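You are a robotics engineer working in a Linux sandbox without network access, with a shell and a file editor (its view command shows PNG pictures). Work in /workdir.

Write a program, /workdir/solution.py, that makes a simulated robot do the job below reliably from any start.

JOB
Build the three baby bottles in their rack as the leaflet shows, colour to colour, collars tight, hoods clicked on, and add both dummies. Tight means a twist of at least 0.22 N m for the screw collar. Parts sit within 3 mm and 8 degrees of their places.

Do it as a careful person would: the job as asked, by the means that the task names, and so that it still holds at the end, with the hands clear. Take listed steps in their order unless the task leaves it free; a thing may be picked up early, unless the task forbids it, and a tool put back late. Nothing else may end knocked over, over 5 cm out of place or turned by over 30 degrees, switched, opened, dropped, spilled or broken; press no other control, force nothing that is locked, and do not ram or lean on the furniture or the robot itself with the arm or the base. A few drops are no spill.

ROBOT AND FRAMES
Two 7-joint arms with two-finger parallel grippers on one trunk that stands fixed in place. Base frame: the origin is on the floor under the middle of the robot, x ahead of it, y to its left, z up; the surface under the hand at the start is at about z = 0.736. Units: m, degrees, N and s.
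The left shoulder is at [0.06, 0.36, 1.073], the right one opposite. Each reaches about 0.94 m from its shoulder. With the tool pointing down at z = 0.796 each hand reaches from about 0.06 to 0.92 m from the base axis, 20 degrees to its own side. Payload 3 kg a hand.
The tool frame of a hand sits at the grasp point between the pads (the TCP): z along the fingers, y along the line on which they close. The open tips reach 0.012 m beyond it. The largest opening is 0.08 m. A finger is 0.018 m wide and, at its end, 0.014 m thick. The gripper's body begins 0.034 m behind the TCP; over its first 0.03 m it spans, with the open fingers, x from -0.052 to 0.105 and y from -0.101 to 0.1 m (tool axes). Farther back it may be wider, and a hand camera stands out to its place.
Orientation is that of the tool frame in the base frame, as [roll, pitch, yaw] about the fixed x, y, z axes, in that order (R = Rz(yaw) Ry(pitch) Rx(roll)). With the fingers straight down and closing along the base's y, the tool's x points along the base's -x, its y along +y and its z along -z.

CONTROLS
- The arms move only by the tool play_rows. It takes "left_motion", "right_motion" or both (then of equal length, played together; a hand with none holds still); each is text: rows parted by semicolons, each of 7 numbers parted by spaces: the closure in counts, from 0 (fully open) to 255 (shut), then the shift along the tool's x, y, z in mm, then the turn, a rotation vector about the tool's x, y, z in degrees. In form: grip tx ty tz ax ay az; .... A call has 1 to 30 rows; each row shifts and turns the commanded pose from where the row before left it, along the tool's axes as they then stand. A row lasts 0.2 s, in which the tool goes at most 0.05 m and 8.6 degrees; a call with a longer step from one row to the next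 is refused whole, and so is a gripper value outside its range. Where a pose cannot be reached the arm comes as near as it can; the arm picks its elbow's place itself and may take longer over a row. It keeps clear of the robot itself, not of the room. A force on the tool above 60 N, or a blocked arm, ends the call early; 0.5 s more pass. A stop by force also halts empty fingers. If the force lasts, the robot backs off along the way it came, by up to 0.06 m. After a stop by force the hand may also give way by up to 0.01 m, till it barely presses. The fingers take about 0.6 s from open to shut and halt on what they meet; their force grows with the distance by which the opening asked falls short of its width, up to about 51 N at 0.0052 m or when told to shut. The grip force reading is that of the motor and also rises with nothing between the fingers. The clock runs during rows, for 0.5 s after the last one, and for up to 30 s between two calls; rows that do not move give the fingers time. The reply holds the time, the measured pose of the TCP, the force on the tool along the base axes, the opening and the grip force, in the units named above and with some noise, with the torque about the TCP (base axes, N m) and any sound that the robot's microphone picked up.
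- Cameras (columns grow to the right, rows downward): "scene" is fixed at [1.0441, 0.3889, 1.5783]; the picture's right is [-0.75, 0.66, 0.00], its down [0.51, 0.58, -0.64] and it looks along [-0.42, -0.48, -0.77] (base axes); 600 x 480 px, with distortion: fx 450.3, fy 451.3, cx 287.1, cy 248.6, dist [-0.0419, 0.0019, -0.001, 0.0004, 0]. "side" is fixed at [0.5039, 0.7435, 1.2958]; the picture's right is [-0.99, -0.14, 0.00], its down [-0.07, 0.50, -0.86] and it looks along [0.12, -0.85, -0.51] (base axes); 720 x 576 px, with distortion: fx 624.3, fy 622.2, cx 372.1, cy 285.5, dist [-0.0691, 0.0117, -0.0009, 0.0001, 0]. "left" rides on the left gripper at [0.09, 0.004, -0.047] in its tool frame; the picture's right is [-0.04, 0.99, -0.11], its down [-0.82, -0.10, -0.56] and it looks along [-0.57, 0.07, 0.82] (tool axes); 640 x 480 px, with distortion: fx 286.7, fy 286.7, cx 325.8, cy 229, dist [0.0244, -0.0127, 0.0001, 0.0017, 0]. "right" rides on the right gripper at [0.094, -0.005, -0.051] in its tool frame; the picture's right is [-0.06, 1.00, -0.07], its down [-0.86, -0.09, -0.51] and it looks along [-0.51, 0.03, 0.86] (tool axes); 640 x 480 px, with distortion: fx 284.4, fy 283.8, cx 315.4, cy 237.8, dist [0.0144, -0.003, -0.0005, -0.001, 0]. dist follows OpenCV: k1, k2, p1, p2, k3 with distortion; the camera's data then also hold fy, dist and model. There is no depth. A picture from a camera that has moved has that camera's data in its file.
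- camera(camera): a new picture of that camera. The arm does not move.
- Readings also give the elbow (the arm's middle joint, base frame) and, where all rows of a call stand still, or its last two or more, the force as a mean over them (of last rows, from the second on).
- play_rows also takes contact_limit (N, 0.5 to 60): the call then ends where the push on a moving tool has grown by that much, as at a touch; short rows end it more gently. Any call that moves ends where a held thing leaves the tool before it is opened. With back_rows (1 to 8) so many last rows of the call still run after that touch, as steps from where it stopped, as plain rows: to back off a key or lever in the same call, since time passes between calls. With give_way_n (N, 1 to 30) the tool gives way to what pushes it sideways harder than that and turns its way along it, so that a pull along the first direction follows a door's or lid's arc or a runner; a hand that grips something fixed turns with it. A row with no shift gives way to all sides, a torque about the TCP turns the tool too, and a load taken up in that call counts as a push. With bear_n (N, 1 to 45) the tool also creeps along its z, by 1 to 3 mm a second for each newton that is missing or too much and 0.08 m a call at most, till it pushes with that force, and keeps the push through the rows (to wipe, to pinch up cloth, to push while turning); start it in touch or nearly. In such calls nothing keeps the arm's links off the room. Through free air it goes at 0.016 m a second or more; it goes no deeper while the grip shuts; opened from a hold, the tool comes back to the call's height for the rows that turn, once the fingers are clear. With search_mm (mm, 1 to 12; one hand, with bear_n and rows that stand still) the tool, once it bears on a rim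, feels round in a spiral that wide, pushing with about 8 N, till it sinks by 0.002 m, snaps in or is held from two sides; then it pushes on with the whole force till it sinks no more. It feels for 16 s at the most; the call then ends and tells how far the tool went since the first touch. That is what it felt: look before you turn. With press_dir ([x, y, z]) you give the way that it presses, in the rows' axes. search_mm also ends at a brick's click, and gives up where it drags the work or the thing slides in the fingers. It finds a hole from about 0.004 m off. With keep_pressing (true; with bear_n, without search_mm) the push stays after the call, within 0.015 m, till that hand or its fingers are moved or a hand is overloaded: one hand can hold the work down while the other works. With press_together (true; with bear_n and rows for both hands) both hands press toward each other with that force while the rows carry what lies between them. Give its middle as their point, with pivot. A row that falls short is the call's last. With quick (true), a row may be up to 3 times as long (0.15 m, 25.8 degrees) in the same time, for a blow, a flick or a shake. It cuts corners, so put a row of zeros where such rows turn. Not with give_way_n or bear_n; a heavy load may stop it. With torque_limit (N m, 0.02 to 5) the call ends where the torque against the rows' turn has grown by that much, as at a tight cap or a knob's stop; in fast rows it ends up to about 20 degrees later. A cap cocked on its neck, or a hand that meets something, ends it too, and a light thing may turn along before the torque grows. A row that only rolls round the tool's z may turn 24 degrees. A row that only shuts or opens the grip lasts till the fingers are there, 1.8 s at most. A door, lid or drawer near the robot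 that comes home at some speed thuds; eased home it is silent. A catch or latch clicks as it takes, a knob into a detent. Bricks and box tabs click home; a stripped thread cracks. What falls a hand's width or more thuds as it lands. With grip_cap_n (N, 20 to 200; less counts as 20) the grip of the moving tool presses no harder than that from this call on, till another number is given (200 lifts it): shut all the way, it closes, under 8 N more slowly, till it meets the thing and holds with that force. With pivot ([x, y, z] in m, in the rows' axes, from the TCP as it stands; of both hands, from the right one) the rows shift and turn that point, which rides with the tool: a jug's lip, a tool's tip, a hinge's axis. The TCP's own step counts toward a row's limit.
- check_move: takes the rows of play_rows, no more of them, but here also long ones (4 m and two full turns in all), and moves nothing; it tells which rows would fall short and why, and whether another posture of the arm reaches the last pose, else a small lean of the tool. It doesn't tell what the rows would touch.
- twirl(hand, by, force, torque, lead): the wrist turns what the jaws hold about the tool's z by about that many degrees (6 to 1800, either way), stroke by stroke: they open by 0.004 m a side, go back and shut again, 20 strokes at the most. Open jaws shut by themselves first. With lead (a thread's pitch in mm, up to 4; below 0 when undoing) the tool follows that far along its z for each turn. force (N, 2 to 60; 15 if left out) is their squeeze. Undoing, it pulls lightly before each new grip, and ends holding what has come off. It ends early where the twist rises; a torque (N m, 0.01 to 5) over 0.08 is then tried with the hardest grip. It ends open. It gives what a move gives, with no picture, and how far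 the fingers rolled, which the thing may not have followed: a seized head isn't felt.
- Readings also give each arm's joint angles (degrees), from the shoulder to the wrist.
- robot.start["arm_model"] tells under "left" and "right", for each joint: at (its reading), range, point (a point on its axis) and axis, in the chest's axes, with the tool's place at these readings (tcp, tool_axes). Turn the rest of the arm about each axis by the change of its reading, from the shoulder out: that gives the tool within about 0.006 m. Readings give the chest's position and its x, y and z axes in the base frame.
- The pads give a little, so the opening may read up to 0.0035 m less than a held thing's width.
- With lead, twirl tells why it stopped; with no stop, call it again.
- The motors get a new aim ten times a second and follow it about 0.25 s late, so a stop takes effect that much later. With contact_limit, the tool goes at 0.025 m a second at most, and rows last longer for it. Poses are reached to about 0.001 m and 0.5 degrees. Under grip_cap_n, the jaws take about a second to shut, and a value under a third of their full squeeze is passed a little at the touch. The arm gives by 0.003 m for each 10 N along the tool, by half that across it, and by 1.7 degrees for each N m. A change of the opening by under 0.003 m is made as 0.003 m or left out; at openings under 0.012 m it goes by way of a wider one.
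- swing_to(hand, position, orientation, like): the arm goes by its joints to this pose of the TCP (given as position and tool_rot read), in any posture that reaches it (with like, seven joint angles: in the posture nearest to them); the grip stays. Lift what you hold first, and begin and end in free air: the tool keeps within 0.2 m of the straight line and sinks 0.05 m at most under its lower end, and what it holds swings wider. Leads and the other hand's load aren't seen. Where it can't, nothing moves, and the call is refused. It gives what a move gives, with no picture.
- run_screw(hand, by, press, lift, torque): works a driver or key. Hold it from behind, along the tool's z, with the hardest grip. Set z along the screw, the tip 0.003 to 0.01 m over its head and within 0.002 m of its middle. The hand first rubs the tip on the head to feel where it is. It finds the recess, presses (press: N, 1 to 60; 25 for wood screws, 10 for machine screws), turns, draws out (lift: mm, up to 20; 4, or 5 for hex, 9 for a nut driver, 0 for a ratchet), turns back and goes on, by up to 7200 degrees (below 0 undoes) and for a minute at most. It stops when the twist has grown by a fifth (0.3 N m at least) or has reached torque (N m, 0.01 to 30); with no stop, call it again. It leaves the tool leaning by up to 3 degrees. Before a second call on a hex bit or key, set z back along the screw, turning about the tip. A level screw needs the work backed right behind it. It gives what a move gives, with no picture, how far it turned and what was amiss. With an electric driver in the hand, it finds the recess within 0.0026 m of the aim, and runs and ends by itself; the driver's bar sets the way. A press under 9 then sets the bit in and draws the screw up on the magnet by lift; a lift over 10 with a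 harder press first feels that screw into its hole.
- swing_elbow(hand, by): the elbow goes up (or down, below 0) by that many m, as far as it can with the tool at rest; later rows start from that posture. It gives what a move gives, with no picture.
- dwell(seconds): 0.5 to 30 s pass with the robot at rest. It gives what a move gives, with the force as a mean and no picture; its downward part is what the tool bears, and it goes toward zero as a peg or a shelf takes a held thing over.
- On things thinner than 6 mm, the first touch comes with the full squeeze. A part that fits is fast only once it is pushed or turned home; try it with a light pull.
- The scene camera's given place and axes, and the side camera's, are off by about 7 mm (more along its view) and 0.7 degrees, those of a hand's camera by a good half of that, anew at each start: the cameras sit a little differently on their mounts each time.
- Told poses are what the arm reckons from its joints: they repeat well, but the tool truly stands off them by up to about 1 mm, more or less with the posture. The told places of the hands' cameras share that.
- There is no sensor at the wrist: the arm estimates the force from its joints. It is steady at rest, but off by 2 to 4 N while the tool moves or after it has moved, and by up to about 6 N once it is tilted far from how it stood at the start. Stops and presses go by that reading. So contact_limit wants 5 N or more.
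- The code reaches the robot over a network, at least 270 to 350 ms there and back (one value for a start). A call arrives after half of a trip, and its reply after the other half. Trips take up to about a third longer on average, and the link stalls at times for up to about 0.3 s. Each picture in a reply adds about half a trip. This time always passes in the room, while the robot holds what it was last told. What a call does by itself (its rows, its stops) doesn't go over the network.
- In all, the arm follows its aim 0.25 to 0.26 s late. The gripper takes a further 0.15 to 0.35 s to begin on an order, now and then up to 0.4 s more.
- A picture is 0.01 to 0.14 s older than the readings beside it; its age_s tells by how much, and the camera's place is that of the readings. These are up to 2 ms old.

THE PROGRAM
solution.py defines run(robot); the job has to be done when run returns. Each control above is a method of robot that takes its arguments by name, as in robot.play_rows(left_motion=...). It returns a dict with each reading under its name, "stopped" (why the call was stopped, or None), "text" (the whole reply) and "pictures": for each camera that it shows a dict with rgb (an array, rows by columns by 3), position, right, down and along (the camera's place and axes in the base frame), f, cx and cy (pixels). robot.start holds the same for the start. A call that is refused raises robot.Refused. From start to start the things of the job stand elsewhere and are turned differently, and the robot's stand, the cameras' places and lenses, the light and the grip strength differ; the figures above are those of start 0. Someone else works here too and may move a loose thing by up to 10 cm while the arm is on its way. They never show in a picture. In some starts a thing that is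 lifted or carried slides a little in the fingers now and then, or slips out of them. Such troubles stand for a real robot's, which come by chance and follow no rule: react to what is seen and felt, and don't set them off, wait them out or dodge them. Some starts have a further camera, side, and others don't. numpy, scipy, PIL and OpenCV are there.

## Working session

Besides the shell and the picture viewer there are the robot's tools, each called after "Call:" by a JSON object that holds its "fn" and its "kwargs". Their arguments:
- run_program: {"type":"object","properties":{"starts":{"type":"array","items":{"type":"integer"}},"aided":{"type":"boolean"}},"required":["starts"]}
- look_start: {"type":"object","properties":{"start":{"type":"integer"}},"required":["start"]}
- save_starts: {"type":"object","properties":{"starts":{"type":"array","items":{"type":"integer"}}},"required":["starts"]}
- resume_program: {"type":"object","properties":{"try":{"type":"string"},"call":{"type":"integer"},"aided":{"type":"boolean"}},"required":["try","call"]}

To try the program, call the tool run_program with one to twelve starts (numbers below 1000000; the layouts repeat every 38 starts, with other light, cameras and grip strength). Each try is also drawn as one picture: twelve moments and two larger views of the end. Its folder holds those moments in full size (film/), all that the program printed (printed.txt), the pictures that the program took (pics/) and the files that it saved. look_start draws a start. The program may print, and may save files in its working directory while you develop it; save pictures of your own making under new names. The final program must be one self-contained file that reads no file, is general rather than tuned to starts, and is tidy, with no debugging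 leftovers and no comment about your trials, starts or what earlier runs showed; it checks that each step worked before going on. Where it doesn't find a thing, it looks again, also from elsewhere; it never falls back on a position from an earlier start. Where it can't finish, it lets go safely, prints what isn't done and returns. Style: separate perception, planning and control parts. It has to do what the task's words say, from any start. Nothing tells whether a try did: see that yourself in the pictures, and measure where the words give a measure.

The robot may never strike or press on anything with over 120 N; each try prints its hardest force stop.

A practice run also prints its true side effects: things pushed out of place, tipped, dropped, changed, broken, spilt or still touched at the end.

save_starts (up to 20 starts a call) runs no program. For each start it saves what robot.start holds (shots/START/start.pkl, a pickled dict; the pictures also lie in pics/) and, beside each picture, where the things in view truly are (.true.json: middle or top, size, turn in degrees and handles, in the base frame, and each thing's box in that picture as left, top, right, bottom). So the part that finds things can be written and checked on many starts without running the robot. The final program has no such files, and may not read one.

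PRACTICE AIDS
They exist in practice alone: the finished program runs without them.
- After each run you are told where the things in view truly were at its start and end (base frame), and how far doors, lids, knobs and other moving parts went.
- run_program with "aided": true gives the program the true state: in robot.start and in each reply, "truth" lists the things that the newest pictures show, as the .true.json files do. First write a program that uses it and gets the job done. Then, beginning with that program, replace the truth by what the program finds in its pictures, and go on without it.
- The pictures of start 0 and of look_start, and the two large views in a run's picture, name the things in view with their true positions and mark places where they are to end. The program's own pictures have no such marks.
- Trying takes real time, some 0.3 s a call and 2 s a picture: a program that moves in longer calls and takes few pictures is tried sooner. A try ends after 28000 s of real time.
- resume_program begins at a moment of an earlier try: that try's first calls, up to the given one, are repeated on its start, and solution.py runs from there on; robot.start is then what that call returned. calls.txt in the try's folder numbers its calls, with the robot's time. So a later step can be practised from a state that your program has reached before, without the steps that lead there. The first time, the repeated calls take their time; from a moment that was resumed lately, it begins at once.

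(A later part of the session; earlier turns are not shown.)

View /workdir/pics/end.png

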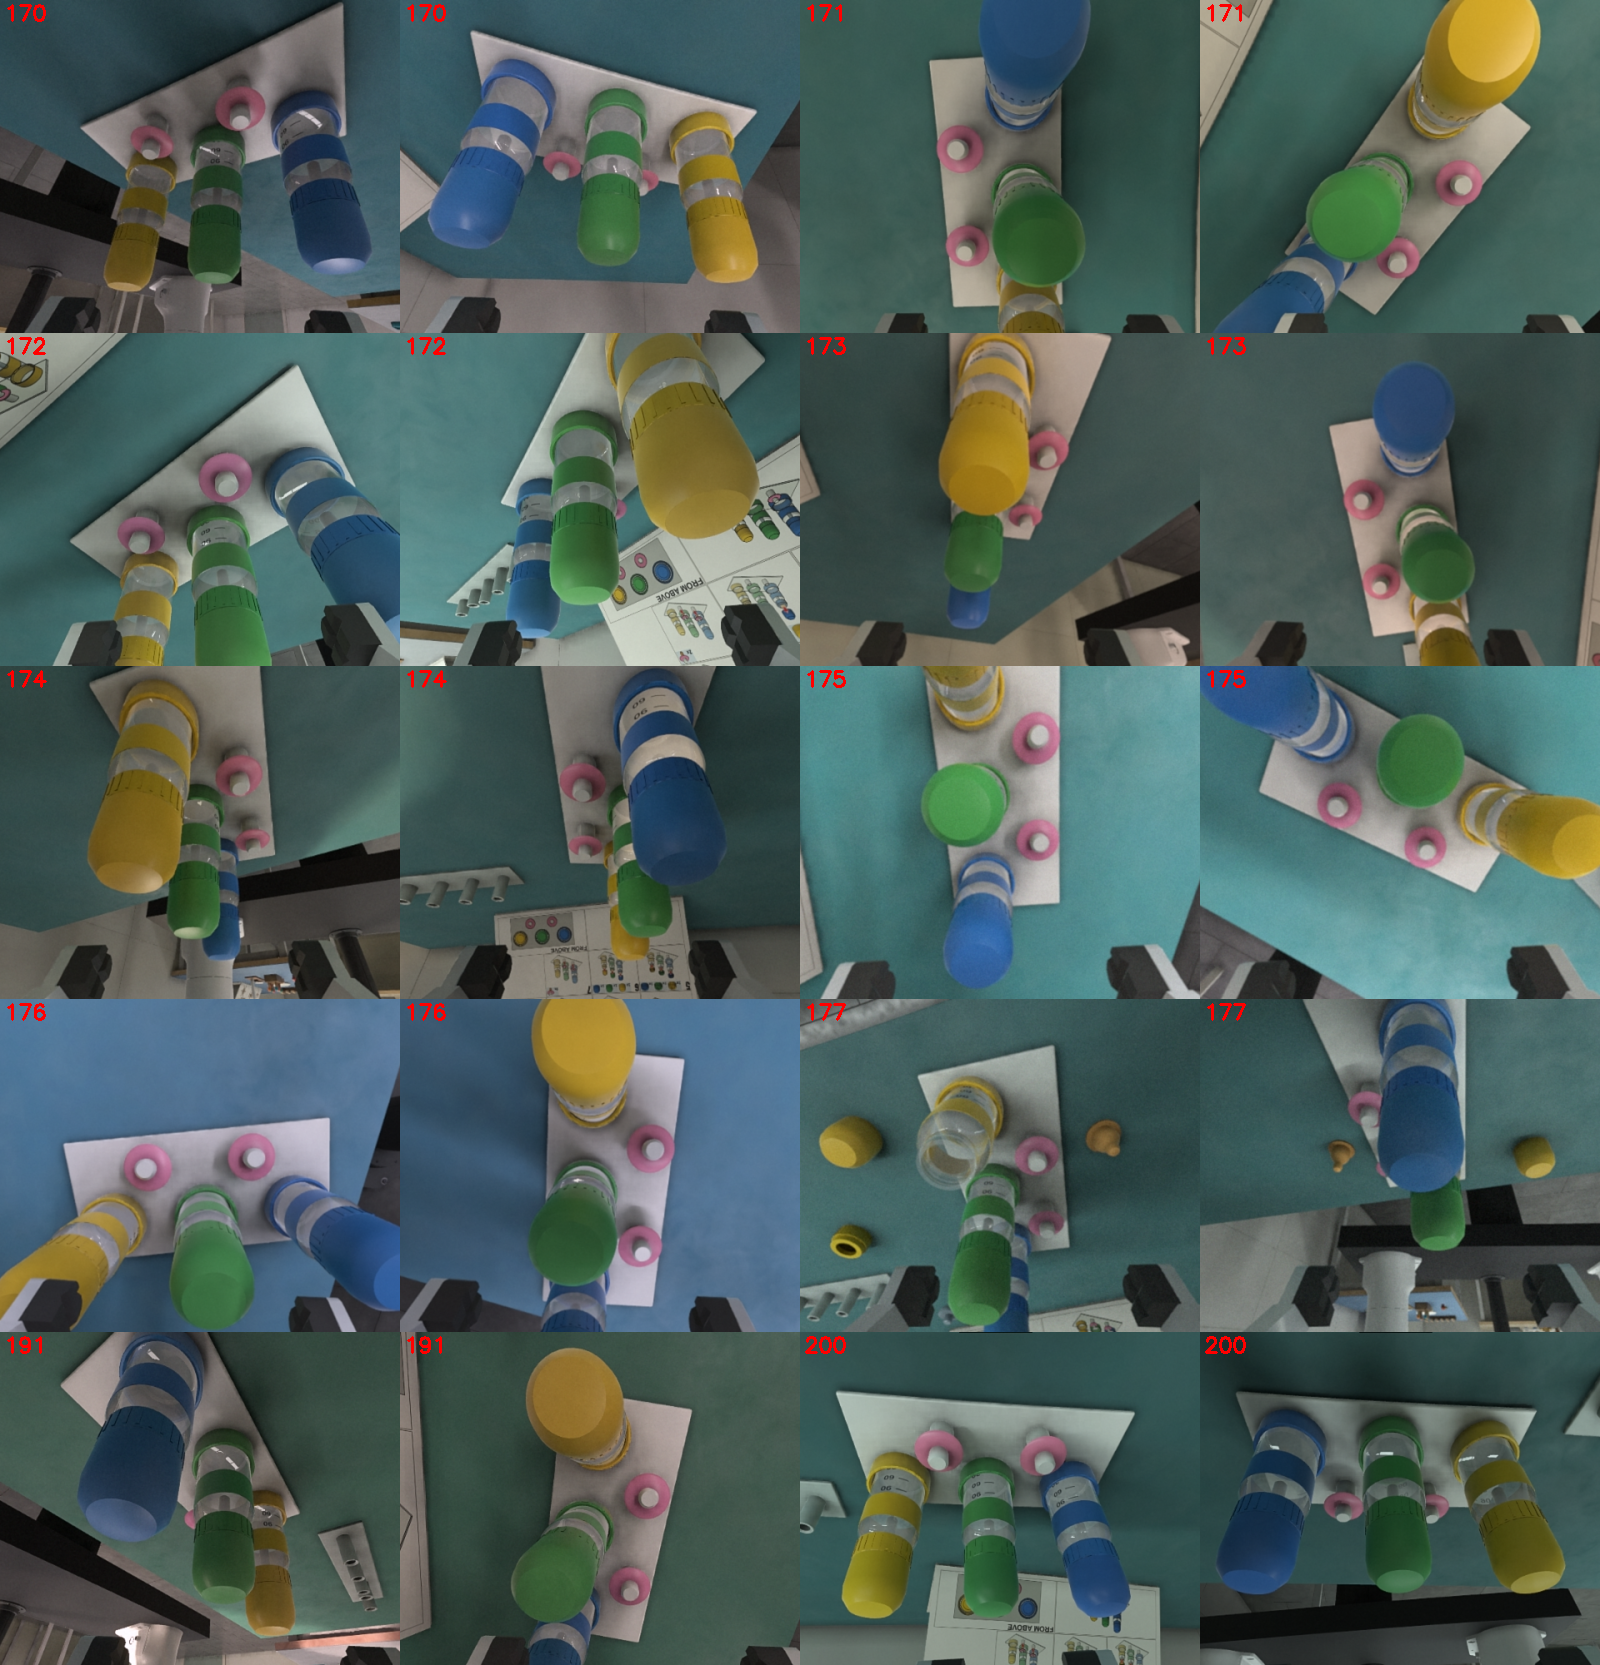

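```bash
cd /workdir; ls runs/049_start177 runs/049_start177/pics | head -80; cat src/p1c_find.py
```

```text
runs/049_start177:
calls.txt
film
film.png
pics
printed.txt
solution.py

runs/049_start177/pics:
000_left.json
000_left.png
000_right.json
000_right.png
000_scene.json
000_scene.png
000_side.json
000_side.png
001_left.json
001_left.png
002_right.json
002_right.png
006_left.json
006_left.png
008_left.json
008_left.png
011_left.json
011_left.png
013_left.json
013_left.png
016_left.json
016_left.png
020_right.json
020_right.png
023_right.json
023_right.png
025_right.json
025_right.png
028_right.json
028_right.png
030_right.json
030_right.png
034_right.json
034_right.png
037_right.json
037_right.png
039_right.json
039_right.png
042_right.json
042_right.png
044_right.json
044_right.png
049_left.json
049_left.png
052_left.json
052_left.png
054_left.json
054_left.png
059_left.json
059_left.png
062_left.json
062_left.png
066_left.json
066_left.png
074_left.json
074_left.png
078_left.json
078_left.png
086_left.json
086_left.png
089_left.json
089_left.png
097_left.json
097_left.png
101_left.json
101_left.png
109_left.json
109_left.png
112_left.json
112_left.png
123_left.json


def best_views(views, point, others=(), count=5):
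    showing = [view for view in views if view.shows(point[None], others)[0]]
    return sorted(showing, key=lambda view: norm(view.eye - point))[:count]


def find_leaflet(chart, level):
    """The leaflet's two boards, from the gap that they leave in the bare table."""
    bare = chart.bare(level)
    beside = np.vstack([patch((5, 60), (215, 260)), patch((5, 60), (-260, -215))])
    foot = chart.best_place([(bare, patch((-30, -5), (-200, 200))), (bare, beside),
                             (-2 * bare, patch((5, 60), (-210, 210)))], range(-50, 51, 2), level)

    def build(values):
        return Body("leaflet", foot @ shift(*values[:2]) @ turn("z", values[2]) @ turn("y", -LEAFLET_LEAN),
                    1 + values[3])

    front = fit(build, [10, 10, 3, 0.08], chart.views, (20, 20, 12, 8, 4, 2))
    ridge = frame(apply(front.placing, [[305, 0, 0]])[0])
    return [front, front.moved(ridge @ turn("z", 180) @ np.linalg.inv(ridge))]


def find_strip(chart, level, scale):
    bare = chart.bare(level)
    pose = chart.best_place([(bare, border(140 * scale, 29 * scale)), (-bare, scale * patch((-137, 137), (-26, 26)))],
                            range(0, 180, 3), level)
    views = best_views(chart.views, pose[:3, 3])
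    return max((refine(Body("strip", pose @ turn("z", yaw), scale), [5, 5, 0, 0, 0, 2], views, (4, 3, 2, 1))
                for yaw in (0, 180)), key=lambda strip: edge_match(strip, views))


def centred(part, tilt, azimuth, point):
    """The tilted part with the middle of its coloured portion at the point."""
    part = replace(part, pose=turn("z", azimuth) @ turn("y", tilt))
    return part.moved(frame(point - part.points[np.isin(part.shape.paints, (OWN, PALE, part.colour))].mean(0)))


def resting(body, level):
    return body.moved(shift(z=level - body.points[:, 2].min()))


def attitudes(tilts, spacing):
    return [(tilt, azimuth) for tilt in tilts
            for azimuth in evenly(0, 360, spacing / (np.sin(np.radians(tilt)) + 1e-3))]


def best_pose(part, point, level, stance, views, others):
    """The likeness and pose of the part if it stands, lies or leans at the point."""
    if stance == "leans":
        guesses = [centred(part, *attitude, point) for attitude in attitudes(range(0, 181, 20), 20)]
        distance, lifts = 14, range(-15, 16, 5)
    else:
        tilts = [0] if stance == "stands" else FALLEN_TILTS[part.kind]
        guesses = [resting(centred(part, *attitude, point), level) for attitude in attitudes(tilts, 14)]
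        distance, lifts = 28 if part.kind == "bottle" else 18, (0, PLATE)
    ranked = sorted((slid(guess, distance, lifts, views, others) for guess in guesses), key=lambda entry: -entry[0])
    bodies = [ranked[0][1]]
    for score, guess in ranked[:3 + 3 * (stance == "leans")]:
        if score > max(0.1, 0.7 * ranked[0][0]):
            free = stance == "leans" or is_fallen(guess)
            bodies.append(refine(guess, [5, 5, 2 + 3 * free, *3 * [12 * free]], views, (3, 3, 2, 1)[not free:], others))
    return max(((likeness(body, views, others) * min(1, 2.2 * exposure(body, views, others)), body) for body in bodies),
               key=lambda entry: entry[0])


def cocked(part, pivot, tilts, distance, lifts, views, others=()):
    """The likeliest few poses of a part that has tipped about the pivot and slid a little."""
    guesses = [part.moved(frame(pivot, rotation(part.pose[:3, :3] @ revolve(tilt, 0, np.radians(azimuth))))
                          @ frame(-pivot)) for tilt, azimuth in attitudes(tilts, tilts[0])]
    ranked = sorted((slid(guess, distance, lifts, views, others) for guess in guesses), key=lambda entry: -entry[0])
    yield from (body for _, body in ranked[:3])


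def likeliest(options, views, others=()):
    """The best score and body among the options (doubt, bodies); later ones count only while none is plain to see."""
    best = 0, None
    for doubt, bodies in options:
        for body in bodies if best[0] < 0.45 else ():
            best = max(best, (likeness(body, views, others) - doubt, body), key=lambda entry: entry[0])
    return best


def is_fallen(body):
    return bool(5 < tilt_of(body.pose) < 175)


def gap_between(body, point):
    """How far the point lies outside the body."""
    ways = body.local(point) - body.shape.points
    nearest = norm(ways).argmin()
    return norm(ways[nearest]) * (unit(ways[nearest]) @ body.shape.normals[nearest] > -0.7)


def is_possible(body, level, views, others):
    """Whether the body rests on the table or on one of the others, and is not just a portion of one."""
    if any(gap_between(other, body.centre) < 4
           for other in others if other.colour == body.colour or other.kind == "bottle"):
        return False
    points = body.points
    if points[:, 2].min() < level + 5:
        return points[:, 2].min() > level - 8
    bearers = [other for other in others if any(gap_between(other, point) < 8 for point in points[::5])]
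    return bool(bearers) and all(covers(body, other, views, others) for other in bearers if other.kind == "bottle")


def levelled(body):
    """The same turned part, spun about its axis until its y axis is level, and plumb if it nearly is."""
    axis, tilt = body.pose[:3, 2], tilt_of(body.pose)
    azimuth, tilt = (np.degrees(np.arctan2(axis[1], axis[0])), tilt) if is_fallen(body) else (0, 180 * (tilt > 90))
    turned = replace(body, pose=turn("z", azimuth) @ turn("y", tilt))
    return turned.moved(frame(body.centre - turned.centre))


def unexplained(peaks, colour, others, ceiling):
    """The blobs of that colour which belong to none of the others and don't float; lone ones come first."""
    ranked = []
    for strength, point in peaks:
        gaps = {other: gap_between(other, point) for other in others}
        near = [other for other in others if gaps[other] < 11 and other.kind not in ("strip", "rack")]
        borne = point[2] < ceiling or any(gaps[other] < 50 for other in others if other.kind != "leaflet")
        if borne and not any(other.colour in (colour, ANY) or other.kind == "bottle" and gaps[other] < 4
                             for other in near):
            ranked.append((strength * (0.6 if near else 1), point))
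    return [point for _, point in sorted(ranked, key=lambda entry: -entry[0])]


def find_parts(wanted, chart, level, known, refuted=(), least=CONVINCING):
    """Those of the wanted parts that the chart's views show, beside the known things."""
    wanted, found, matches = list(wanted), [], []
    leaflet = [body for body in known if body.kind == "leaflet"]
    peaks = {colour: [peak for peak in blobs if len(best_views(chart.views, peak[1], leaflet)) > 1][:60]
             for colour, blobs in chart.peaks(level, {part.colour for part in wanted}).items()}
    for stance, count, doubt, needed in (("stands", 20, 0, 0.42), ("lies", 7, 0.03, 0.42), ("leans", 4, 0.08, least)):
        others = known + found
        for part in {part.name: part for part in wanted}.values():
            points = unexplained(peaks[part.colour], part.colour, others, level + part.shape.height + 25)
            for point in [point for point in points if stance == "leans" or point[2] < level + 90][:count]:
                views = best_views(chart.views, point, leaflet)
                score, body = best_pose(part, point, level, stance, views, others)
                matches.append((score - doubt - 0.15 * sum(norm(body.centre - old.centre) < 15 for old in refuted),
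                                body, views))
        for score, body, views in sorted(matches, key=lambda match: -match[0]):
            same = [part for part in wanted if part.name == body.name]
            apart = all(norm(body.centre - other.centre) > 25 for other in found)
            if same and score > needed and apart and is_possible(body, level, views, known + found):
                wanted.remove(same[0])
                found.append(levelled(body))
                note("found", body.name, body.centre, tilt_of(body.pose), score, stance, true_off(body, np.eye(4)))  # dev
    return found


def find_walls(chart, level):
    """Points on the walls that may rise behind the table's far and left edges."""
    patches, _ = ndimage.label(ndimage.binary_opening(chart.bare(level) > 0.5, iterations=2))
    table = chart.cells[patches == np.bincount(patches[patches > 0]).argmax()]
    corners = cv2.convexHull(np.float32(table))[:, 0]
    return np.array([(*(start + share * (end - start)), level + height)
                     for start, end in zip(corners, np.roll(corners, -1, 0)) if unit(end - start) @ [-1, 1] > 0.3
                     for share in evenly(0, 1, 30 / norm(end - start)) for height in range(15, 600, 30)])


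@dataclass(eq=False)
class Step:
    """One part to add: its place on the rack and the steps that it rests on."""
    kind: str
    colour: int
    spot: tuple
    below: list
    label: str
    placed: bool = False
    done: bool = False


def leaflet_steps():
    steps = []
    for kind in ("bottle", "vent", "teat", "collar", "hood"):
        for colour, spot in RINGS.items():
            steps.append(Step(kind, PAINTS.get(kind, colour), spot, [step for step in steps if step.spot == spot],
                              f"the {kind} at the {COLOUR_NAMES[colour]}ring"))
    return steps + [Step("dummy", PINK, spot, [], f"dummy {number}") for number, spot in enumerate(POSTS, 1)]


class Scene:
    """What is where, as far as the pictures have shown it."""

    def __init__(self, middle):
        self.middle, self.level = middle, TABLE_LEVEL
        self.steps, self.rack, self.leaflet, self.strip, self.loose = leaflet_steps(), None, [], None, []
        self.walls, self.free_spots = np.zeros((0, 3)), np.zeros((0, 2))
        self.refuted = []  # sightings that a close look did not bear out

    def seat(self, step):
        """The step's part as it sits once it is in place."""
        height = THREAD_START if step.kind == "collar" and not step.done else SEAT_HEIGHTS[step.kind]
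        place = apply(self.rack.placing, [(*step.spot[:2], height)])[0]
        return Body(step.kind, frame(place), self.rack.scale, step.colour)

    def built(self, but=()):
        return [self.seat(step) for step in self.steps if step.placed and step not in but]

    def bodies(self, but=()):
        bodies = [self.rack, self.strip, *self.leaflet, *self.loose]
        return [body for body in bodies if body and body not in but] + self.built(but)

    def parts_for(self, step):
        return [part for part in self.loose if (part.kind, part.colour) == (step.kind, step.colour)]

    def foreseen(self, step, offset=(0, 0, 0)):
        """The scene when that step is due, without the loose parts and with the rack slid by the offset."""
        scene = copy.copy(self)
        scene.steps, scene.loose, scene.rack = leaflet_steps(), [], self.rack.moved(frame(offset))
        for earlier in scene.steps[:self.steps.index(step)]:
            earlier.placed = earlier.done = True
        return scene

    def missing(self):
        parts = [self.seat(step) for step in self.steps if not step.placed]
        for body in self.loose:
            parts.remove(next(part for part in parts if part.name == body.name))
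        return parts

    def chart(self, views):
        return Chart(views, (660, self.middle + 40), (480, 740))

    def find_rack(self, views):
        """Balances the cameras' colours and finds the rack and the leaflet; tells whether the rack is there."""
        cameras = list(dict.fromkeys(view.camera for view in views))
        table = patch((450, 900), (-400, 450))[::3] + [0, self.middle, self.level]
        for camera in cameras:
            shades = np.vstack([view.colours(table[view.shows(table)]) for view in views if view.camera is camera])
            camera.balance(np.median(shades[shades.min(1) >= np.percentile(shades.min(1), 88)], 0), shades)
        for view in views:
            view.develop()
        chart = self.chart(views)
        rack = calibrate(spot_rack(chart, self.level), views, cameras)
        note("rack", rack.centre, rack.scale, likeness(rack, best_views(views, rack.centre)))  # dev
        if likeness(rack, best_views(views, rack.centre)) < CONVINCING:
            return False
        self.rack, self.level = rack, rack.pose[2, 3]
        self.leaflet, self.walls = find_leaflet(chart, self.level), find_walls(chart, self.level)
        return True

    def take_stock(self, views):
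        """Calibrates the cameras for good and finds all the other things."""
        self.rack = calibrate(self.rack, views, list(dict.fromkeys(view.camera for view in views)))
        self.level = self.rack.pose[2, 3]
        for view in views:
            view.develop()
        chart = self.chart(views)
        self.strip = find_strip(chart, self.level, self.rack.scale)
        inland = ndimage.binary_erosion(ndimage.binary_fill_holes(chart.bare(self.level) > 0.5), iterations=15)
        self.free_spots = chart.cells[::4, ::4][inland[::4, ::4]]
        self.loose = find_parts(self.missing(), chart, self.level, self.bodies())

    def update(self, views, least=CONVINCING):
        """Forgets what these views don't bear out, and seeks all that is missing in them."""
        chart = self.chart(views)
        if len(best_views(views, self.rack.centre)) > 1 and not self.track_rack(views):
            before = self.rack
            self.rack = replace(spot_rack(chart, self.level), scale=before.scale)
            if not self.track_rack(views):
                self.rack = before
        for part in list(self.loose):
            showing = best_views(views, part.centre, self.bodies(but=[part]))
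            if len(showing) > 1:
                self.track(part, showing)
        self.review(views)
        self.loose += find_parts(self.missing(), chart, self.level, self.bodies(), self.refuted, least)

    def review(self, views):
        """Checks the top part on each place in the rack, and whether a missing part has landed on its seat."""
        for step in self.steps[::-1]:
            seat = self.seat(step)
            on_top = all(lower.placed for lower in step.below) and not any(
                upper.placed for upper in self.steps if step in upper.below)
            showing = best_views(views, seat.at(seat.shape.height), self.bodies(but=[step, *step.below]))
            if on_top and len(showing) > 1 and (step.placed or seat.name in [part.name for part in self.missing()]):
                seen = self.sighting(step, showing)
                step.placed = self.is_seated(step, seen)
                step.done = step.placed and step.done
                if seen and not step.placed:
                    self.loose.append(seen)

    def is_seated(self, step, seen):
        if not seen:
            return False
        offset = seen.centre - self.seat(step).centre
        low, high = (-3.5, 3.5) if step.done else {"collar": (-9, 4), "hood": (-3.5, 8)}.get(step.kind, (-3.5, 3.5))
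        return bool(norm(offset[:2]) < 4 and low < offset[2] < high and tilt_of(seen.pose) < 7)

    def track_rack(self, views, held=()):
        """Follows the rack; it counts as pushed aside only if that is plain to see."""
        others = [*self.bodies(but=[self.rack]), *held]
        near = refine(self.rack, [1.5, 1.5, 1, 0, 0, 0.5], views, (2.5, 1.5, 0.7, 0.7), others)
        far = refine(self.rack, [8, 8, 1, 0, 0, 4], views, (8, 5, 3, 1.5, 0.7, 0.7), others)
        rack = far if likeness(far, views, others) > likeness(near, views, others) + 0.04 else near
        note(" rack", step_between(self.rack.pose, rack.pose)[[0, 1, 2, 5]], likeness(rack, views, others), "far" * (rack is far))  # dev
        if likeness(rack, views, others) < CONVINCING:
            return False
        self.rack = rack
        return True

    def track(self, part, views):
        """The loose part as these views show it; if they don't, it is forgotten."""
        self.loose.remove(part)
        others, swing = self.bodies(), 8 * is_fallen(part)
        seen = refine(part, [5, 5, 1, swing, swing, swing], views, (4, 2, 1, 0.5), others)
        note(" track", part.name, seen.centre - part.centre, tilt_of(seen.pose), likeness(seen, views, others))  # dev
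        if likeness(seen, views, others) < CONVINCING:
            return None
        self.loose.append(levelled(seen))
        return self.loose[-1]

    def held(self, part, view):
        """The part as it lies between the fingers, or None; it counts as shifted only if that is plain to see."""
        pads = frame(apply(view.tool, [[0, 0, 6]])[0], part.pose[:3, :3])

        def fitted(spread, sags, swings, reaches=(4, 2.5, 1.5, 0.8, 0.4)):
            for sag, swing in itertools.product(sags, swings):
                guess = part.moved(pads @ turn("y", swing) @ np.linalg.inv(pads) @ shift(z=-sag))
                yield refine(guess, spread, [view], reaches, about=pads)

        sags = (0, 5, 11, -5, 20)
        best, seen = likeliest([(0, fitted([0.1, 2, 1, 0.3, 0.1, 0], [0], [0], (2.5, 1.5, 0.8, 0.4))),
                                (0.05, fitted([0.1, 2, 4, 0.3, 0.1, 0], sags, [0])),
                                (0.12, fitted([4, 2, 4, 3, 12, 0], sags, (0, -15, 15)))], [view])
        note(" held", part.name, *((seen.centre - part.centre) @ view.tool[:3, :3], np.degrees(seen.pose[:3, 2] - part.pose[:3, 2]) @ view.tool[:3, :2], best, true_off(seen, view.tool))) if seen else None  # dev
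        return seen if best > 0.18 else None

    def offered(self, part, views):
        """The part that one hand holds out to the other, as the giver and the taker see it."""
        guesses = cocked(part, apply(views[0].tool, [[0, 0, 6]])[0], (6, 12, 18, 25), 4, range(-4, 5, 2), views)
        _, seen = likeliest([(0, [part]), (0.03, (refine(guess, [2, 2, 2, 4, 4, 4], views, (3, 2, 1, 0.5))
                                                  for guess in itertools.chain([part], guesses)))], views)
        note(" offered", seen.centre - part.centre, np.degrees(seen.pose[:3, 2] - part.pose[:3, 2]), likeness(seen, views), true_off(seen, np.eye(4))) if seen else None  # dev
        return seen or part

    def clings(self, part, view, play):
        """Whether the part has gone along with one of the fingers, which have each opened by the play."""
        guesses = [part.moved(frame(side * play * view.tool[:3, 1])) for side in (0, -1, 1)]
        _, seen = likeliest([(0, [refine(guess, [2, 2, 2, 4, 4, 0], [view], (3, 2, 1, 0.5))
                                  for guess in guesses])], [view])
        note(" clings", (seen.centre - part.centre) @ view.tool[:3, 1], play, likeness(seen, [view]), true_off(part, view.tool)) if seen else None  # dev
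        return bool(seen) and abs((seen.centre - part.centre) @ view.tool[:3, 1]) > 0.7 * play

    def aim(self, step, view, held=()):
        """Where the step's part belongs, going by the rack and by the part that it fits on; else None."""
        if not self.track_rack([view], held):
            return None
        seat = self.seat(step)
        if not step.below:
            return seat
        guide = next(lower for lower in step.below if lower.kind == GUIDES[step.kind])
        expected, others = self.seat(guide), [*self.bodies(but=[guide]), *held]
        seen = refine(expected, [1, 1, 0, 0, 0, 0], [view], (2, 1, 0.5), others)
        note(" aim", guide.kind, (seen.centre - expected.centre) @ view.tool[:3, :3], likeness(seen, [view], others), edge_match(seen, [view], others), true_off(seen, view.tool))  # dev
        return seat.moved(frame(seen.centre - expected.centre)) if edge_match(seen, [view], others) > 0.25 else seat

    def sighting(self, step, views):
        """The step's part as it is seen on or near its seat, or None."""
        seat, others = self.seat(step), self.bodies(but=[step])

        def fitted(guesses):
            return (refine(guess, [3, 3, 3, 6, 6, 0], views, (3, 2, 1, 0.5), others) for guess in guesses)

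        score, seen = likeliest([
            (0, fitted([seat])),
            (0.04, fitted(seat.moved(shift(z=rise)) for rise in (6, -6))),
            (0.1, fitted(cocked(seat, seat.centre, (13, 26, 42), 12, range(0, 31, 5), views, others)))], views, others)
        note(" sight", seat.name, seen.centre - seat.centre, tilt_of(seen.pose), likeness(seen, views, others), true_off(seen, np.eye(4))) if seen else None  # dev
        if score < 0.19:
            return None
        beneath = step.below[-1:]
        others = self.bodies(but=[step, *beneath])
        return levelled(seen) if all(covers(seen, self.seat(lower), views, others) for lower in beneath) else None
```

View /workdir/runs/049_start177/film.png

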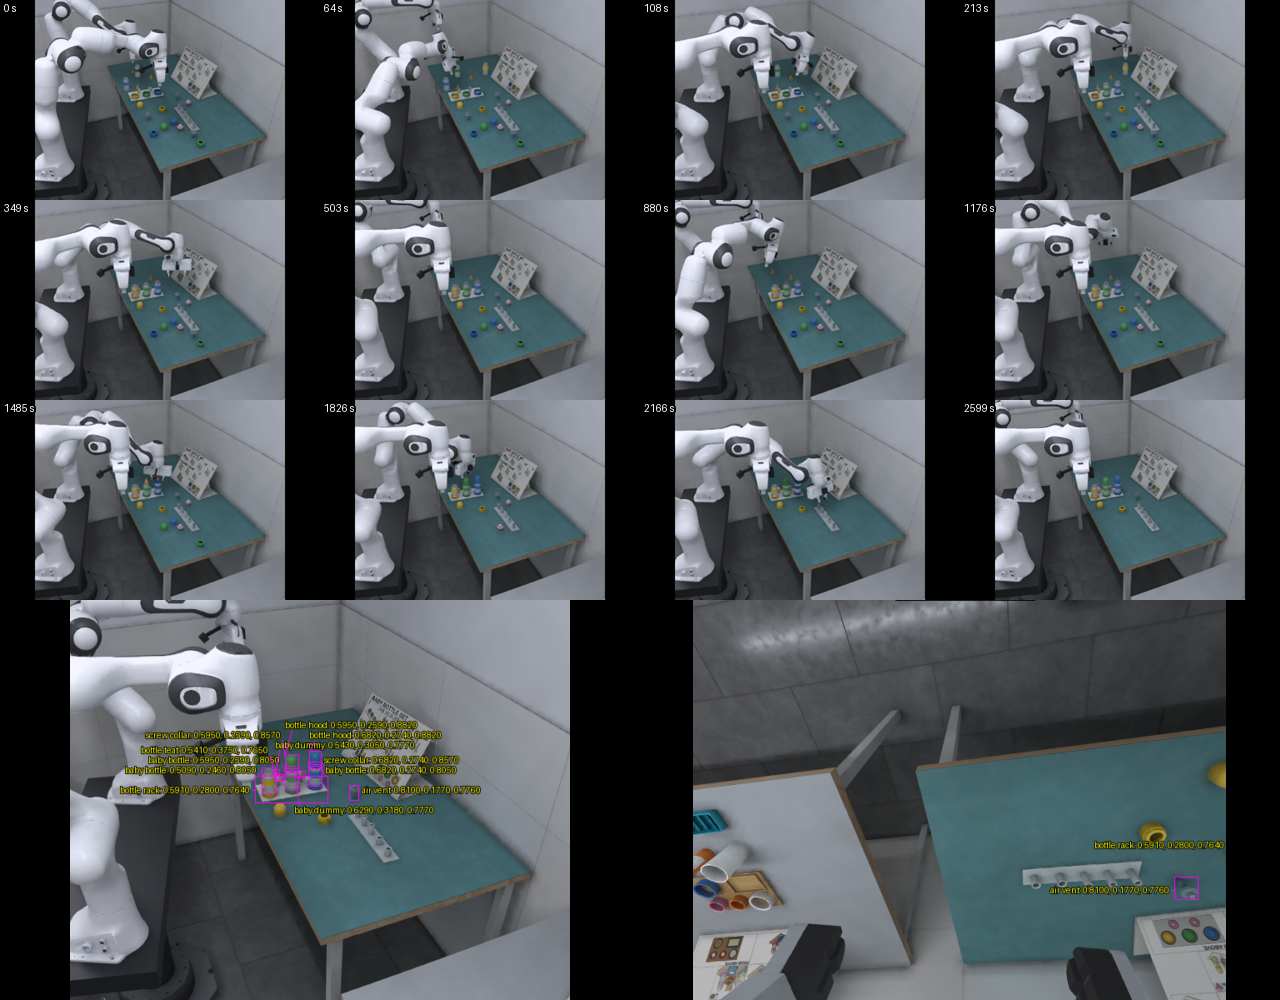

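```bash
cd /workdir; cat src/p4_job.py
```

```text
# ----------------------------------------------------------------------------------------------
# The job
# ----------------------------------------------------------------------------------------------

class Job:
    def __init__(self, robot):
        self.hands = [Hand(robot, "left"), Hand(robot, "right")]
        self.scene = Scene(np.mean([hand.pose[1, 3] for hand in self.hands]))
        self.planner = Planner(self.scene, self.hands)
        self.origin = None  # where the part in the hand came from
        self.nudges = itertools.cycle((0, -60, 50))

    def move(self, hand, goal, gap=None):
        """Takes a free way to the goal; tells whether the arm got there."""
        if abs(hand.joints[2]) > 28:
            hand.raise_elbow()
        route = self.planner.route(hand, goal, hand.gap if gap is None else gap)
        if not route:
            return False
        if gap is not None:
            hand.set_opening(gap)
        hand.parked = False
        if not hand.follow(route):
            hand.check_load()
        if abs(hand.joints[2]) > 35:
            hand.raise_elbow()
        return hand.off(goal) < 12

    def park(self, hand):
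        for _ in range(4):
            hand.parked = hand.parked or self.move(hand, self.planner.home(hand))
            if hand.parked:
                return
            note(" NO HOME", hand.joints)  # dev
            self.planner.other(hand).rise(50)
            if not any(map(hand.swing_to, self.planner.ways_out(hand))):
                hand.rise(40)
            note(" way out", hand.pose[:3, 3], hand.joints)  # dev
        raise Setback("the arm finds no way back")

    def travel(self, hand, goal, gap=None):
        """Brings the hand to the goal, if need be by way of its waiting place; the other hand makes room."""
        self.park(self.planner.other(hand))
        if self.move(hand, goal, gap):
            return
        note(" DETOUR", hand.off(goal), hand.joints)  # dev
        self.park(hand)
        if abs(hand.joints[2]) > 15:
            hand.swing_to(hand.pose)
        if not self.move(hand, goal, gap):
            hand.arm.missed.append(goal)
            raise Setback("the arm does not get there")

    def views_from(self, hand, poses):
        """Pictures from those of the poses that the hand gets to, with the fingers wide open if there is room."""
        self.park(self.planner.other(hand))
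        return [hand.look() for pose in poses
                if self.move(hand, pose, 80) or hand.off(pose) < 80 or self.move(hand, pose)]

    def survey(self, nudge):
        return [view for hand in sorted(self.hands, key=lambda hand: hand.parked)
                for view in self.views_from(hand, self.planner.survey(hand, nudge))]

    def look_at(self, point):
        hand = min(self.hands, key=lambda hand: abs(norm(point - hand.arm.shoulder) - 600) + 100 * hand.parked)
        return self.views_from(hand, self.planner.viewpoints(hand, point, 3, turning=130))

    def get_bearings(self):
        views = []
        for _ in range(3):
            views = views[-10:] + self.survey(next(self.nudges))
            if self.scene.find_rack(views):
                break
        else:
            raise Setback("the rack is nowhere to be seen")
        for hand in sorted(self.hands, key=lambda hand: hand.parked):
            views += self.views_from(hand, self.planner.viewpoints(hand, self.scene.rack.centre, 5))
        self.scene.take_stock(views)

    def come_down(self, hand, pose, height):
        hand.reach(shift(z=height) @ pose, within=1.3)
        free = hand.force[2]
        if hand.feel_down(pose) < 3.5:
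            hand.reach(pose)
        if hand.pose[2, 3] > pose[2, 3] + 3.5 or hand.force[2] > free + 8:
            raise Setback("something is in the fingers' way")

    def confirm(self, hand, part):
        """The loose part as the hand sees it from close by."""
        seen = self.scene.track(part, [hand.look()])
        if not seen:
            self.scene.refuted.append(part)
            raise Setback("the part is not where it was")
        return seen

    def pick(self, plan):
        hand = plan.hand
        self.travel(hand, shift(z=HOVER) @ plan.pick.pose, plan.pick.opening)
        part = self.confirm(hand, min(self.scene.loose, key=lambda part: norm(part.centre - plan.pick.body.centre)))
        pick = lowered_onto(plan.pick.body, plan.pick.pose, part)
        hand.tried.append(pick)
        self.come_down(hand, pick, min(HOVER, part.points[:, 2].max() - pick[2, 3] + 22))
        hand.close(22)
        note(" grip", hand.gap, plan.grip.width, hand.force)  # dev
        if not hand.grips(part, plan.grip.width):
            raise Setback("the fingers missed the part")
        hand.tried.pop()
        self.scene.loose.remove(part)
        load = np.linalg.inv(hand.pose) @ pick @ np.linalg.inv(plan.grip.pose)
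        hand.load, hand.width, self.origin = replace(part, pose=shift(y=-load[1, 3]) @ load), plan.grip.width, part
        hand.rise(HOVER)

    def regard_load(self, hand):
        view = hand.look()
        hand.load.squash = np.clip((hand.gap + 0.5) / hand.width, SOFT.get(hand.load.kind, 1), 1)
        held = self.scene.held(hand.load.moved(view.tool), view)
        if held:
            hand.load = held.moved(np.linalg.inv(view.tool))
        else:
            hand.check_load()
        return view, held

    def hover(self, hand, pose):
        if abs(step_between(hand.pose, pose)[3:]).max() > 8:
            self.travel(hand, shift(z=20) @ pose)
        hand.reach(pose, within=0.7)

    def line_up(self, hand, step, height):
        """Brings the held part that high over its seat by sight; returns the tool pose that seats it."""
        for _ in range(4):
            view, held = self.regard_load(hand)
            if not held:
                raise Setback("the part has shifted in the fingers")
            seat = self.scene.aim(step, view, [held])
            if not seat:
                raise Setback("the rack is not where it was")
            place = self.planner.delivery(hand, seat, step.below[-1:])
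            if place is None:
                raise Setback("the part has shifted too far in the fingers")
            was_there = hand.off(shift(z=height) @ place) < 4
            self.hover(hand, shift(z=height) @ place)
            if was_there:
                break
        return place

    def release(self, hand, opening):
        """Opens the fingers. A thin wall may cling to a pad; it is rocked off."""
        part = replace(hand.load, squash=1)
        for _ in range(5):
            hand.open(opening)
            if part.kind not in SOFT or not self.scene.clings(part.moved(hand.pose), hand.look(),
                                                              (opening - hand.width) / 2):
                return
            note(" CLINGS")  # dev
            hand.open(hand.width + 7)
            hand.follow(hand.pose @ turn("y", np.array([10, -10, 0])), contact_limit=15)

    def insert(self, plan, step):
        hand, height = plan.hand, ENTRIES[step.kind] * self.scene.rack.scale + 12
        self.travel(hand, hand.arm.drawn_in(shift(z=height + 20) @ plan.place.pose, least=-6))
        for nudge in ((0, 0), (0, 0), (1.3, 0), (-1.3, 0), (0, 1.2), (0, -1.2), (2.6, 0), (-2.6, 0)):
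            place = self.line_up(hand, step, height) @ shift(*nudge)
            short = hand.feel_down(shift(z=-1.5) @ place) - 1.5
            note(" down", hand.pose[:3, 3] - place[:3, 3], hand.force, hand.gap, hand.heard)  # dev
            if short < (8 if step.kind in SOFT else 3.5):
                break
            hand.reach(shift(z=height + 20) @ place, within=2)
        else:
            raise Setback("the part does not go in")
        self.release(hand, plan.place.opening)
        hand.rise(50)
        views = [hand.look()]
        self.scene.track_rack(views)
        step.placed = self.scene.is_seated(step, self.scene.sighting(step, views))
        if not step.placed:
            raise Setback("the part does not sit right")

    def set_down(self, hand, approach):
        """Puts the hand's load on the table."""
        self.travel(hand, shift(z=HOVER) @ approach.pose)
        self.regard_load(hand)
        place = self.planner.delivery(hand, approach.body)
        if place is None:
            place = approach.pose
        self.hover(hand, shift(z=25) @ place)
        hand.feel_down(shift(z=-2) @ place)
        note(" set down", hand.pose[:3, 3] - place[:3, 3], hand.force)  # dev
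        self.scene.loose.append(levelled(replace(hand.load.moved(hand.pose), squash=1)))
        self.release(hand, approach.opening)
        hand.rise(HOVER)
        if not self.scene.track(self.scene.loose[-1], [hand.look()]):
            self.scene.update(self.look_at(approach.body.centre))

    def drag_out(self, part):
        plan = self.planner.drag(part)
        if not plan:
            self.scene.loose.remove(part)
            self.scene.refuted.append(part)
            self.scene.update(self.look_at(part.centre))
            raise Setback("no hand gets at the part")
        hand, gap, first, last = plan
        note("DRAG", part.name, hand.side, first[:3, 3], last[:3, 3] - first[:3, 3], 180 - tilt_of(first))  # dev
        self.travel(hand, shift(z=HOVER) @ first, 60)
        self.confirm(hand, part)
        hand.tried.append(first)
        hand.open(gap)
        hand.reach(shift(z=12) @ first, within=2)
        hand.follow([shift(z=-10) @ first], stride=2, contact_limit=7)
        note(" touch", hand.pose[:3, 3] - first[:3, 3], hand.force)  # dev
        hand.follow(shift(z=hand.pose[2, 3] - last[2, 3] - 3) @ np.array([first, last]), stride=3, contact_limit=25)
        note(" dragged", hand.pose[:3, 3] - last[:3, 3], hand.force)  # dev
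        hand.rise(HOVER)
        self.scene.update(self.look_at(last[:3, 3]))

    def hand_over(self, giver, taker):
        """Passes the load from one hand to the other, which takes it by its crown."""
        self.regard_load(giver)
        (given, taken), crown = self.planner.meeting(giver, taker), crown_grip(giver.load)
        note(" meet", given[:3, 3], given[:3, 2], taken[:3, 2], giver.arm.solve(given[None])[0], taker.arm.solve(taken[None])[0])  # dev
        self.travel(giver, given)
        giver.reach(given)
        if not self.move(taker, taken @ shift(z=-HOVER), crown.width + 12):
            raise Setback("the arm does not get there")
        note(" met", giver.joints, taker.joints)  # dev
        expected = giver.load.moved(giver.pose)
        taken = lowered_onto(expected, taken, self.scene.offered(expected, [giver.look(), taker.look()]))
        taker.reach(taken @ shift(z=-25))
        if taker.follow([taken], stride=3, contact_limit=9) or taker.off(taken) < 3:
            taker.close(22)
        note(" taken", taker.off(taken), taker.gap, crown.width, taker.force, giver.force, giver.gap)  # dev
        if taker.grips(giver.load, crown.width):
            load = replace(giver.load, pose=np.linalg.inv(taker.pose) @ taken @ np.linalg.inv(crown.pose))
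            taker.load, taker.width = load, crown.width
        free = giver if taker.load else taker
        free.open(free.gap + 14)
        free.follow([free.pose @ shift(z=-HOVER)], stride=8)
        if not taker.load:
            raise Setback("the other hand missed the part")

    def relay(self, parts, step):
        """Stands one of the parts on a spot from which it can be put in, or else drags it into the open."""
        targets = self.planner.way_stations(parts[0], step)
        if plan := self.planner.transfer(parts, top_grips(parts[0]), targets):
            note("RELAY", step.kind, plan.hand.side, plan.cost, plan.grip.lean, plan.place.body.centre)  # dev
            self.pick(plan)
        elif plans := self.planner.handover(parts[0], targets):
            note("HANDOVER", step.kind, plans[0].hand.side, plans[0].cost, plans[0].grip.lean, tilt_of(parts[0].pose))  # dev
            self.pick(plans[0])
            self.hand_over(plans[0].hand, (plan := plans[1]).hand)
        else:
            return self.drag_out(parts[0])
        self.set_down(plan.hand, plan.place)

    def tighten(self, step):
        collar = self.scene.seat(step)
        thread, opening = (THREAD_START - SEAT_HEIGHTS["collar"]) * collar.scale, 2 * collar.size + 5
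        hand, poses = self.planner.stroke(shift(z=-thread) @ collar.pose, lambda lean: crown_grip(collar, lean).pose,
                                          opening, [step, *step.below])
        self.travel(hand, shift(z=45) @ poses[0], opening)
        view = hand.look()
        seat, seen = self.scene.aim(step, view), self.scene.sighting(step, [view])
        if not (seat and self.scene.is_seated(step, seen)):
            raise Setback("the collar is not where it was")
        poses = frame(seat.centre - collar.centre) @ poses
        wrench = Wrench(hand, poses, seat, np.clip(thread + seen.centre[2] - seat.centre[2], 0, thread + 1))
        self.come_down(hand, shift(z=wrench.height) @ poses[0], 12)
        along_rack = self.scene.rack.pose[:3, 0] * (-1 if step.spot[0] > 0 else 1)
        for angle, harder, enough in ((700, False, 0.38), (0, True, 0.32), (240, True, 0.22)):
            wrench.run_down(angle)
            if wrench.twist(along_rack, harder) > enough:
                break
        else:
            raise Setback("the collar does not get tight")
        hand.rise(40)

    def click(self, step):
        hood = self.scene.seat(step)

        def has_clicked():
            return any("snap" in hand.heard for hand in self.hands)

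        hand, poses = self.planner.stroke(frame(hood.at(hood.shape.height)), finger_tips, 0, [step, *step.below])
        press = min(poses, key=hand.off)
        self.travel(hand, shift(z=30) @ press, 0)
        hand.reach(shift(z=12) @ press)
        hand.feel_down(press)
        for force in (20, 33, 45):
            hand.bear(force, np.zeros((6, 6)))
            note(" press", hand.pose[:3, 3] - press[:3, 3], hand.force, hand.heard)  # dev
            if has_clicked():
                break
        else:
            hand.follow([shift(z=-6) @ hand.pose], stride=1)
        hand.follow([shift(z=45) @ hand.pose], stride=12)
        hand.set_opening(60)
        hand.reach(shift(z=35) @ press, within=3)
        if not has_clicked():
            raise Setback("the hood does not click")

    def make_room_at_posts(self):
        """Slides the empty rack a little, if the posts would be out of reach behind the finished bottles."""
        offset, ring = self.planner.rack_shift(), self.scene.seat(self.scene.steps[1])
        if offset.any():
            opening = RING[1] * ring.scale + 12
            hand, poses = self.planner.stroke(ring.pose, lambda lean: top_grip(RING, ring.scale, lean).pose, opening)
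            pose = poses[len(poses) // 2]
            self.travel(hand, shift(z=45) @ pose, opening)
            seat = self.scene.aim(self.scene.steps[1], hand.look())
            if not seat:
                raise Setback("the rack is not where it was")
            self.come_down(hand, frame(seat.centre - ring.centre) @ pose, 25)
            hand.close(200)
            before = hand.pose
            hand.follow([frame(offset) @ hand.pose], stride=3, contact_limit=20)
            self.scene.rack = self.scene.rack.moved(shift(*(hand.pose - before)[:2, 3]))
            hand.open(opening)
            hand.rise(50)
            self.scene.update(self.look_at(self.scene.rack.centre))

    def clear_rack_sides(self):
        """Moves the parts away that the bottles would hem in."""
        for step in self.scene.steps[:2:-1]:
            for part in self.planner.hemmed_in(step):
                self.carefully(f"the {part.name}", self.relay, [part], step)

    def do(self, step):
        if not (step.placed or self.scene.parts_for(step)):
            self.scene.update(self.survey(next(self.nudges)) + self.look_at(self.scene.rack.centre), least=0.14)
        if not step.placed:
            parts = self.scene.parts_for(step)
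            if not parts:
                raise Setback("the part is nowhere to be seen")
            plan = self.planner.to_seat(parts, step)
            if not plan:
                self.relay(parts, step)
                return
            note(step.label, plan.hand.side, plan.cost, "lean", plan.grip.lean)  # dev
            for hand in self.hands:
                hand.heard = ""
            self.pick(plan)
            self.insert(plan, step)
        if step.kind == "collar":
            self.tighten(step)
        if step.kind == "hood":
            self.click(step)
        step.done = True

    def recover(self):
        """Frees the working hand without dropping anything, and looks at what is around it."""
        hand = min(self.hands, key=lambda hand: (not hand.load, hand.parked))
        spot = np.append(hand.pose[:2, 3], self.scene.level + 30)
        hand.check_load()
        if not hand.load:
            hand.open(hand.gap + 12 * (hand.closure == 255))
        if hand.pose[2, 3] < self.scene.level + 240:
            hand.rise(50)
        if hand.load:
            self.set_down(hand, self.planner.refuge(hand, self.origin))
        self.scene.update(self.look_at(spot))

    def carefully(self, label, action, *arguments):
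        for action, arguments in [(action, arguments)] + 4 * [(self.recover, ())]:
            try:
                return action(*arguments)
            except Setback as setback:
                print(f"Setback with {label}: {setback}.")
        raise Setback("the hands can't be freed for another try")

    def work(self):
        self.get_bearings()
        self.carefully("the rack", self.make_room_at_posts)
        self.clear_rack_sides()
        for tries in (6, 3, 2):
            for step in self.scene.steps:
                for _ in range(tries):
                    if not step.done and all(lower.done for lower in step.below):
                        self.carefully(step.label, self.do, step)
            self.scene.update(self.look_at(self.scene.rack.centre))
            if all(step.done for step in self.scene.steps):
                break

    def withdraw(self, hand):
        """Sets down what the hand may still hold and takes it out of the way."""
        if hand.load:
            hand.feel_down(shift(z=self.scene.level - hand.load.moved(hand.pose).points[:, 2].min()) @ hand.pose)
        if hand.closure == 255:
            hand.open(hand.gap + 14)
            hand.rise(HOVER)
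        self.park(hand)

    def run(self):
        for action in [self.work] + [partial(self.withdraw, hand) for hand in self.hands]:
            try:
                action()
            except Setback as setback:
                print(f"Giving up: {setback}.")
        undone = [step.label for step in self.scene.steps if not step.done]
        print("Not done: " + "; ".join(undone) + "." if undone else
              "All three bottles are built and both dummies are in.")


def run(robot):
    Job(robot).run()
```

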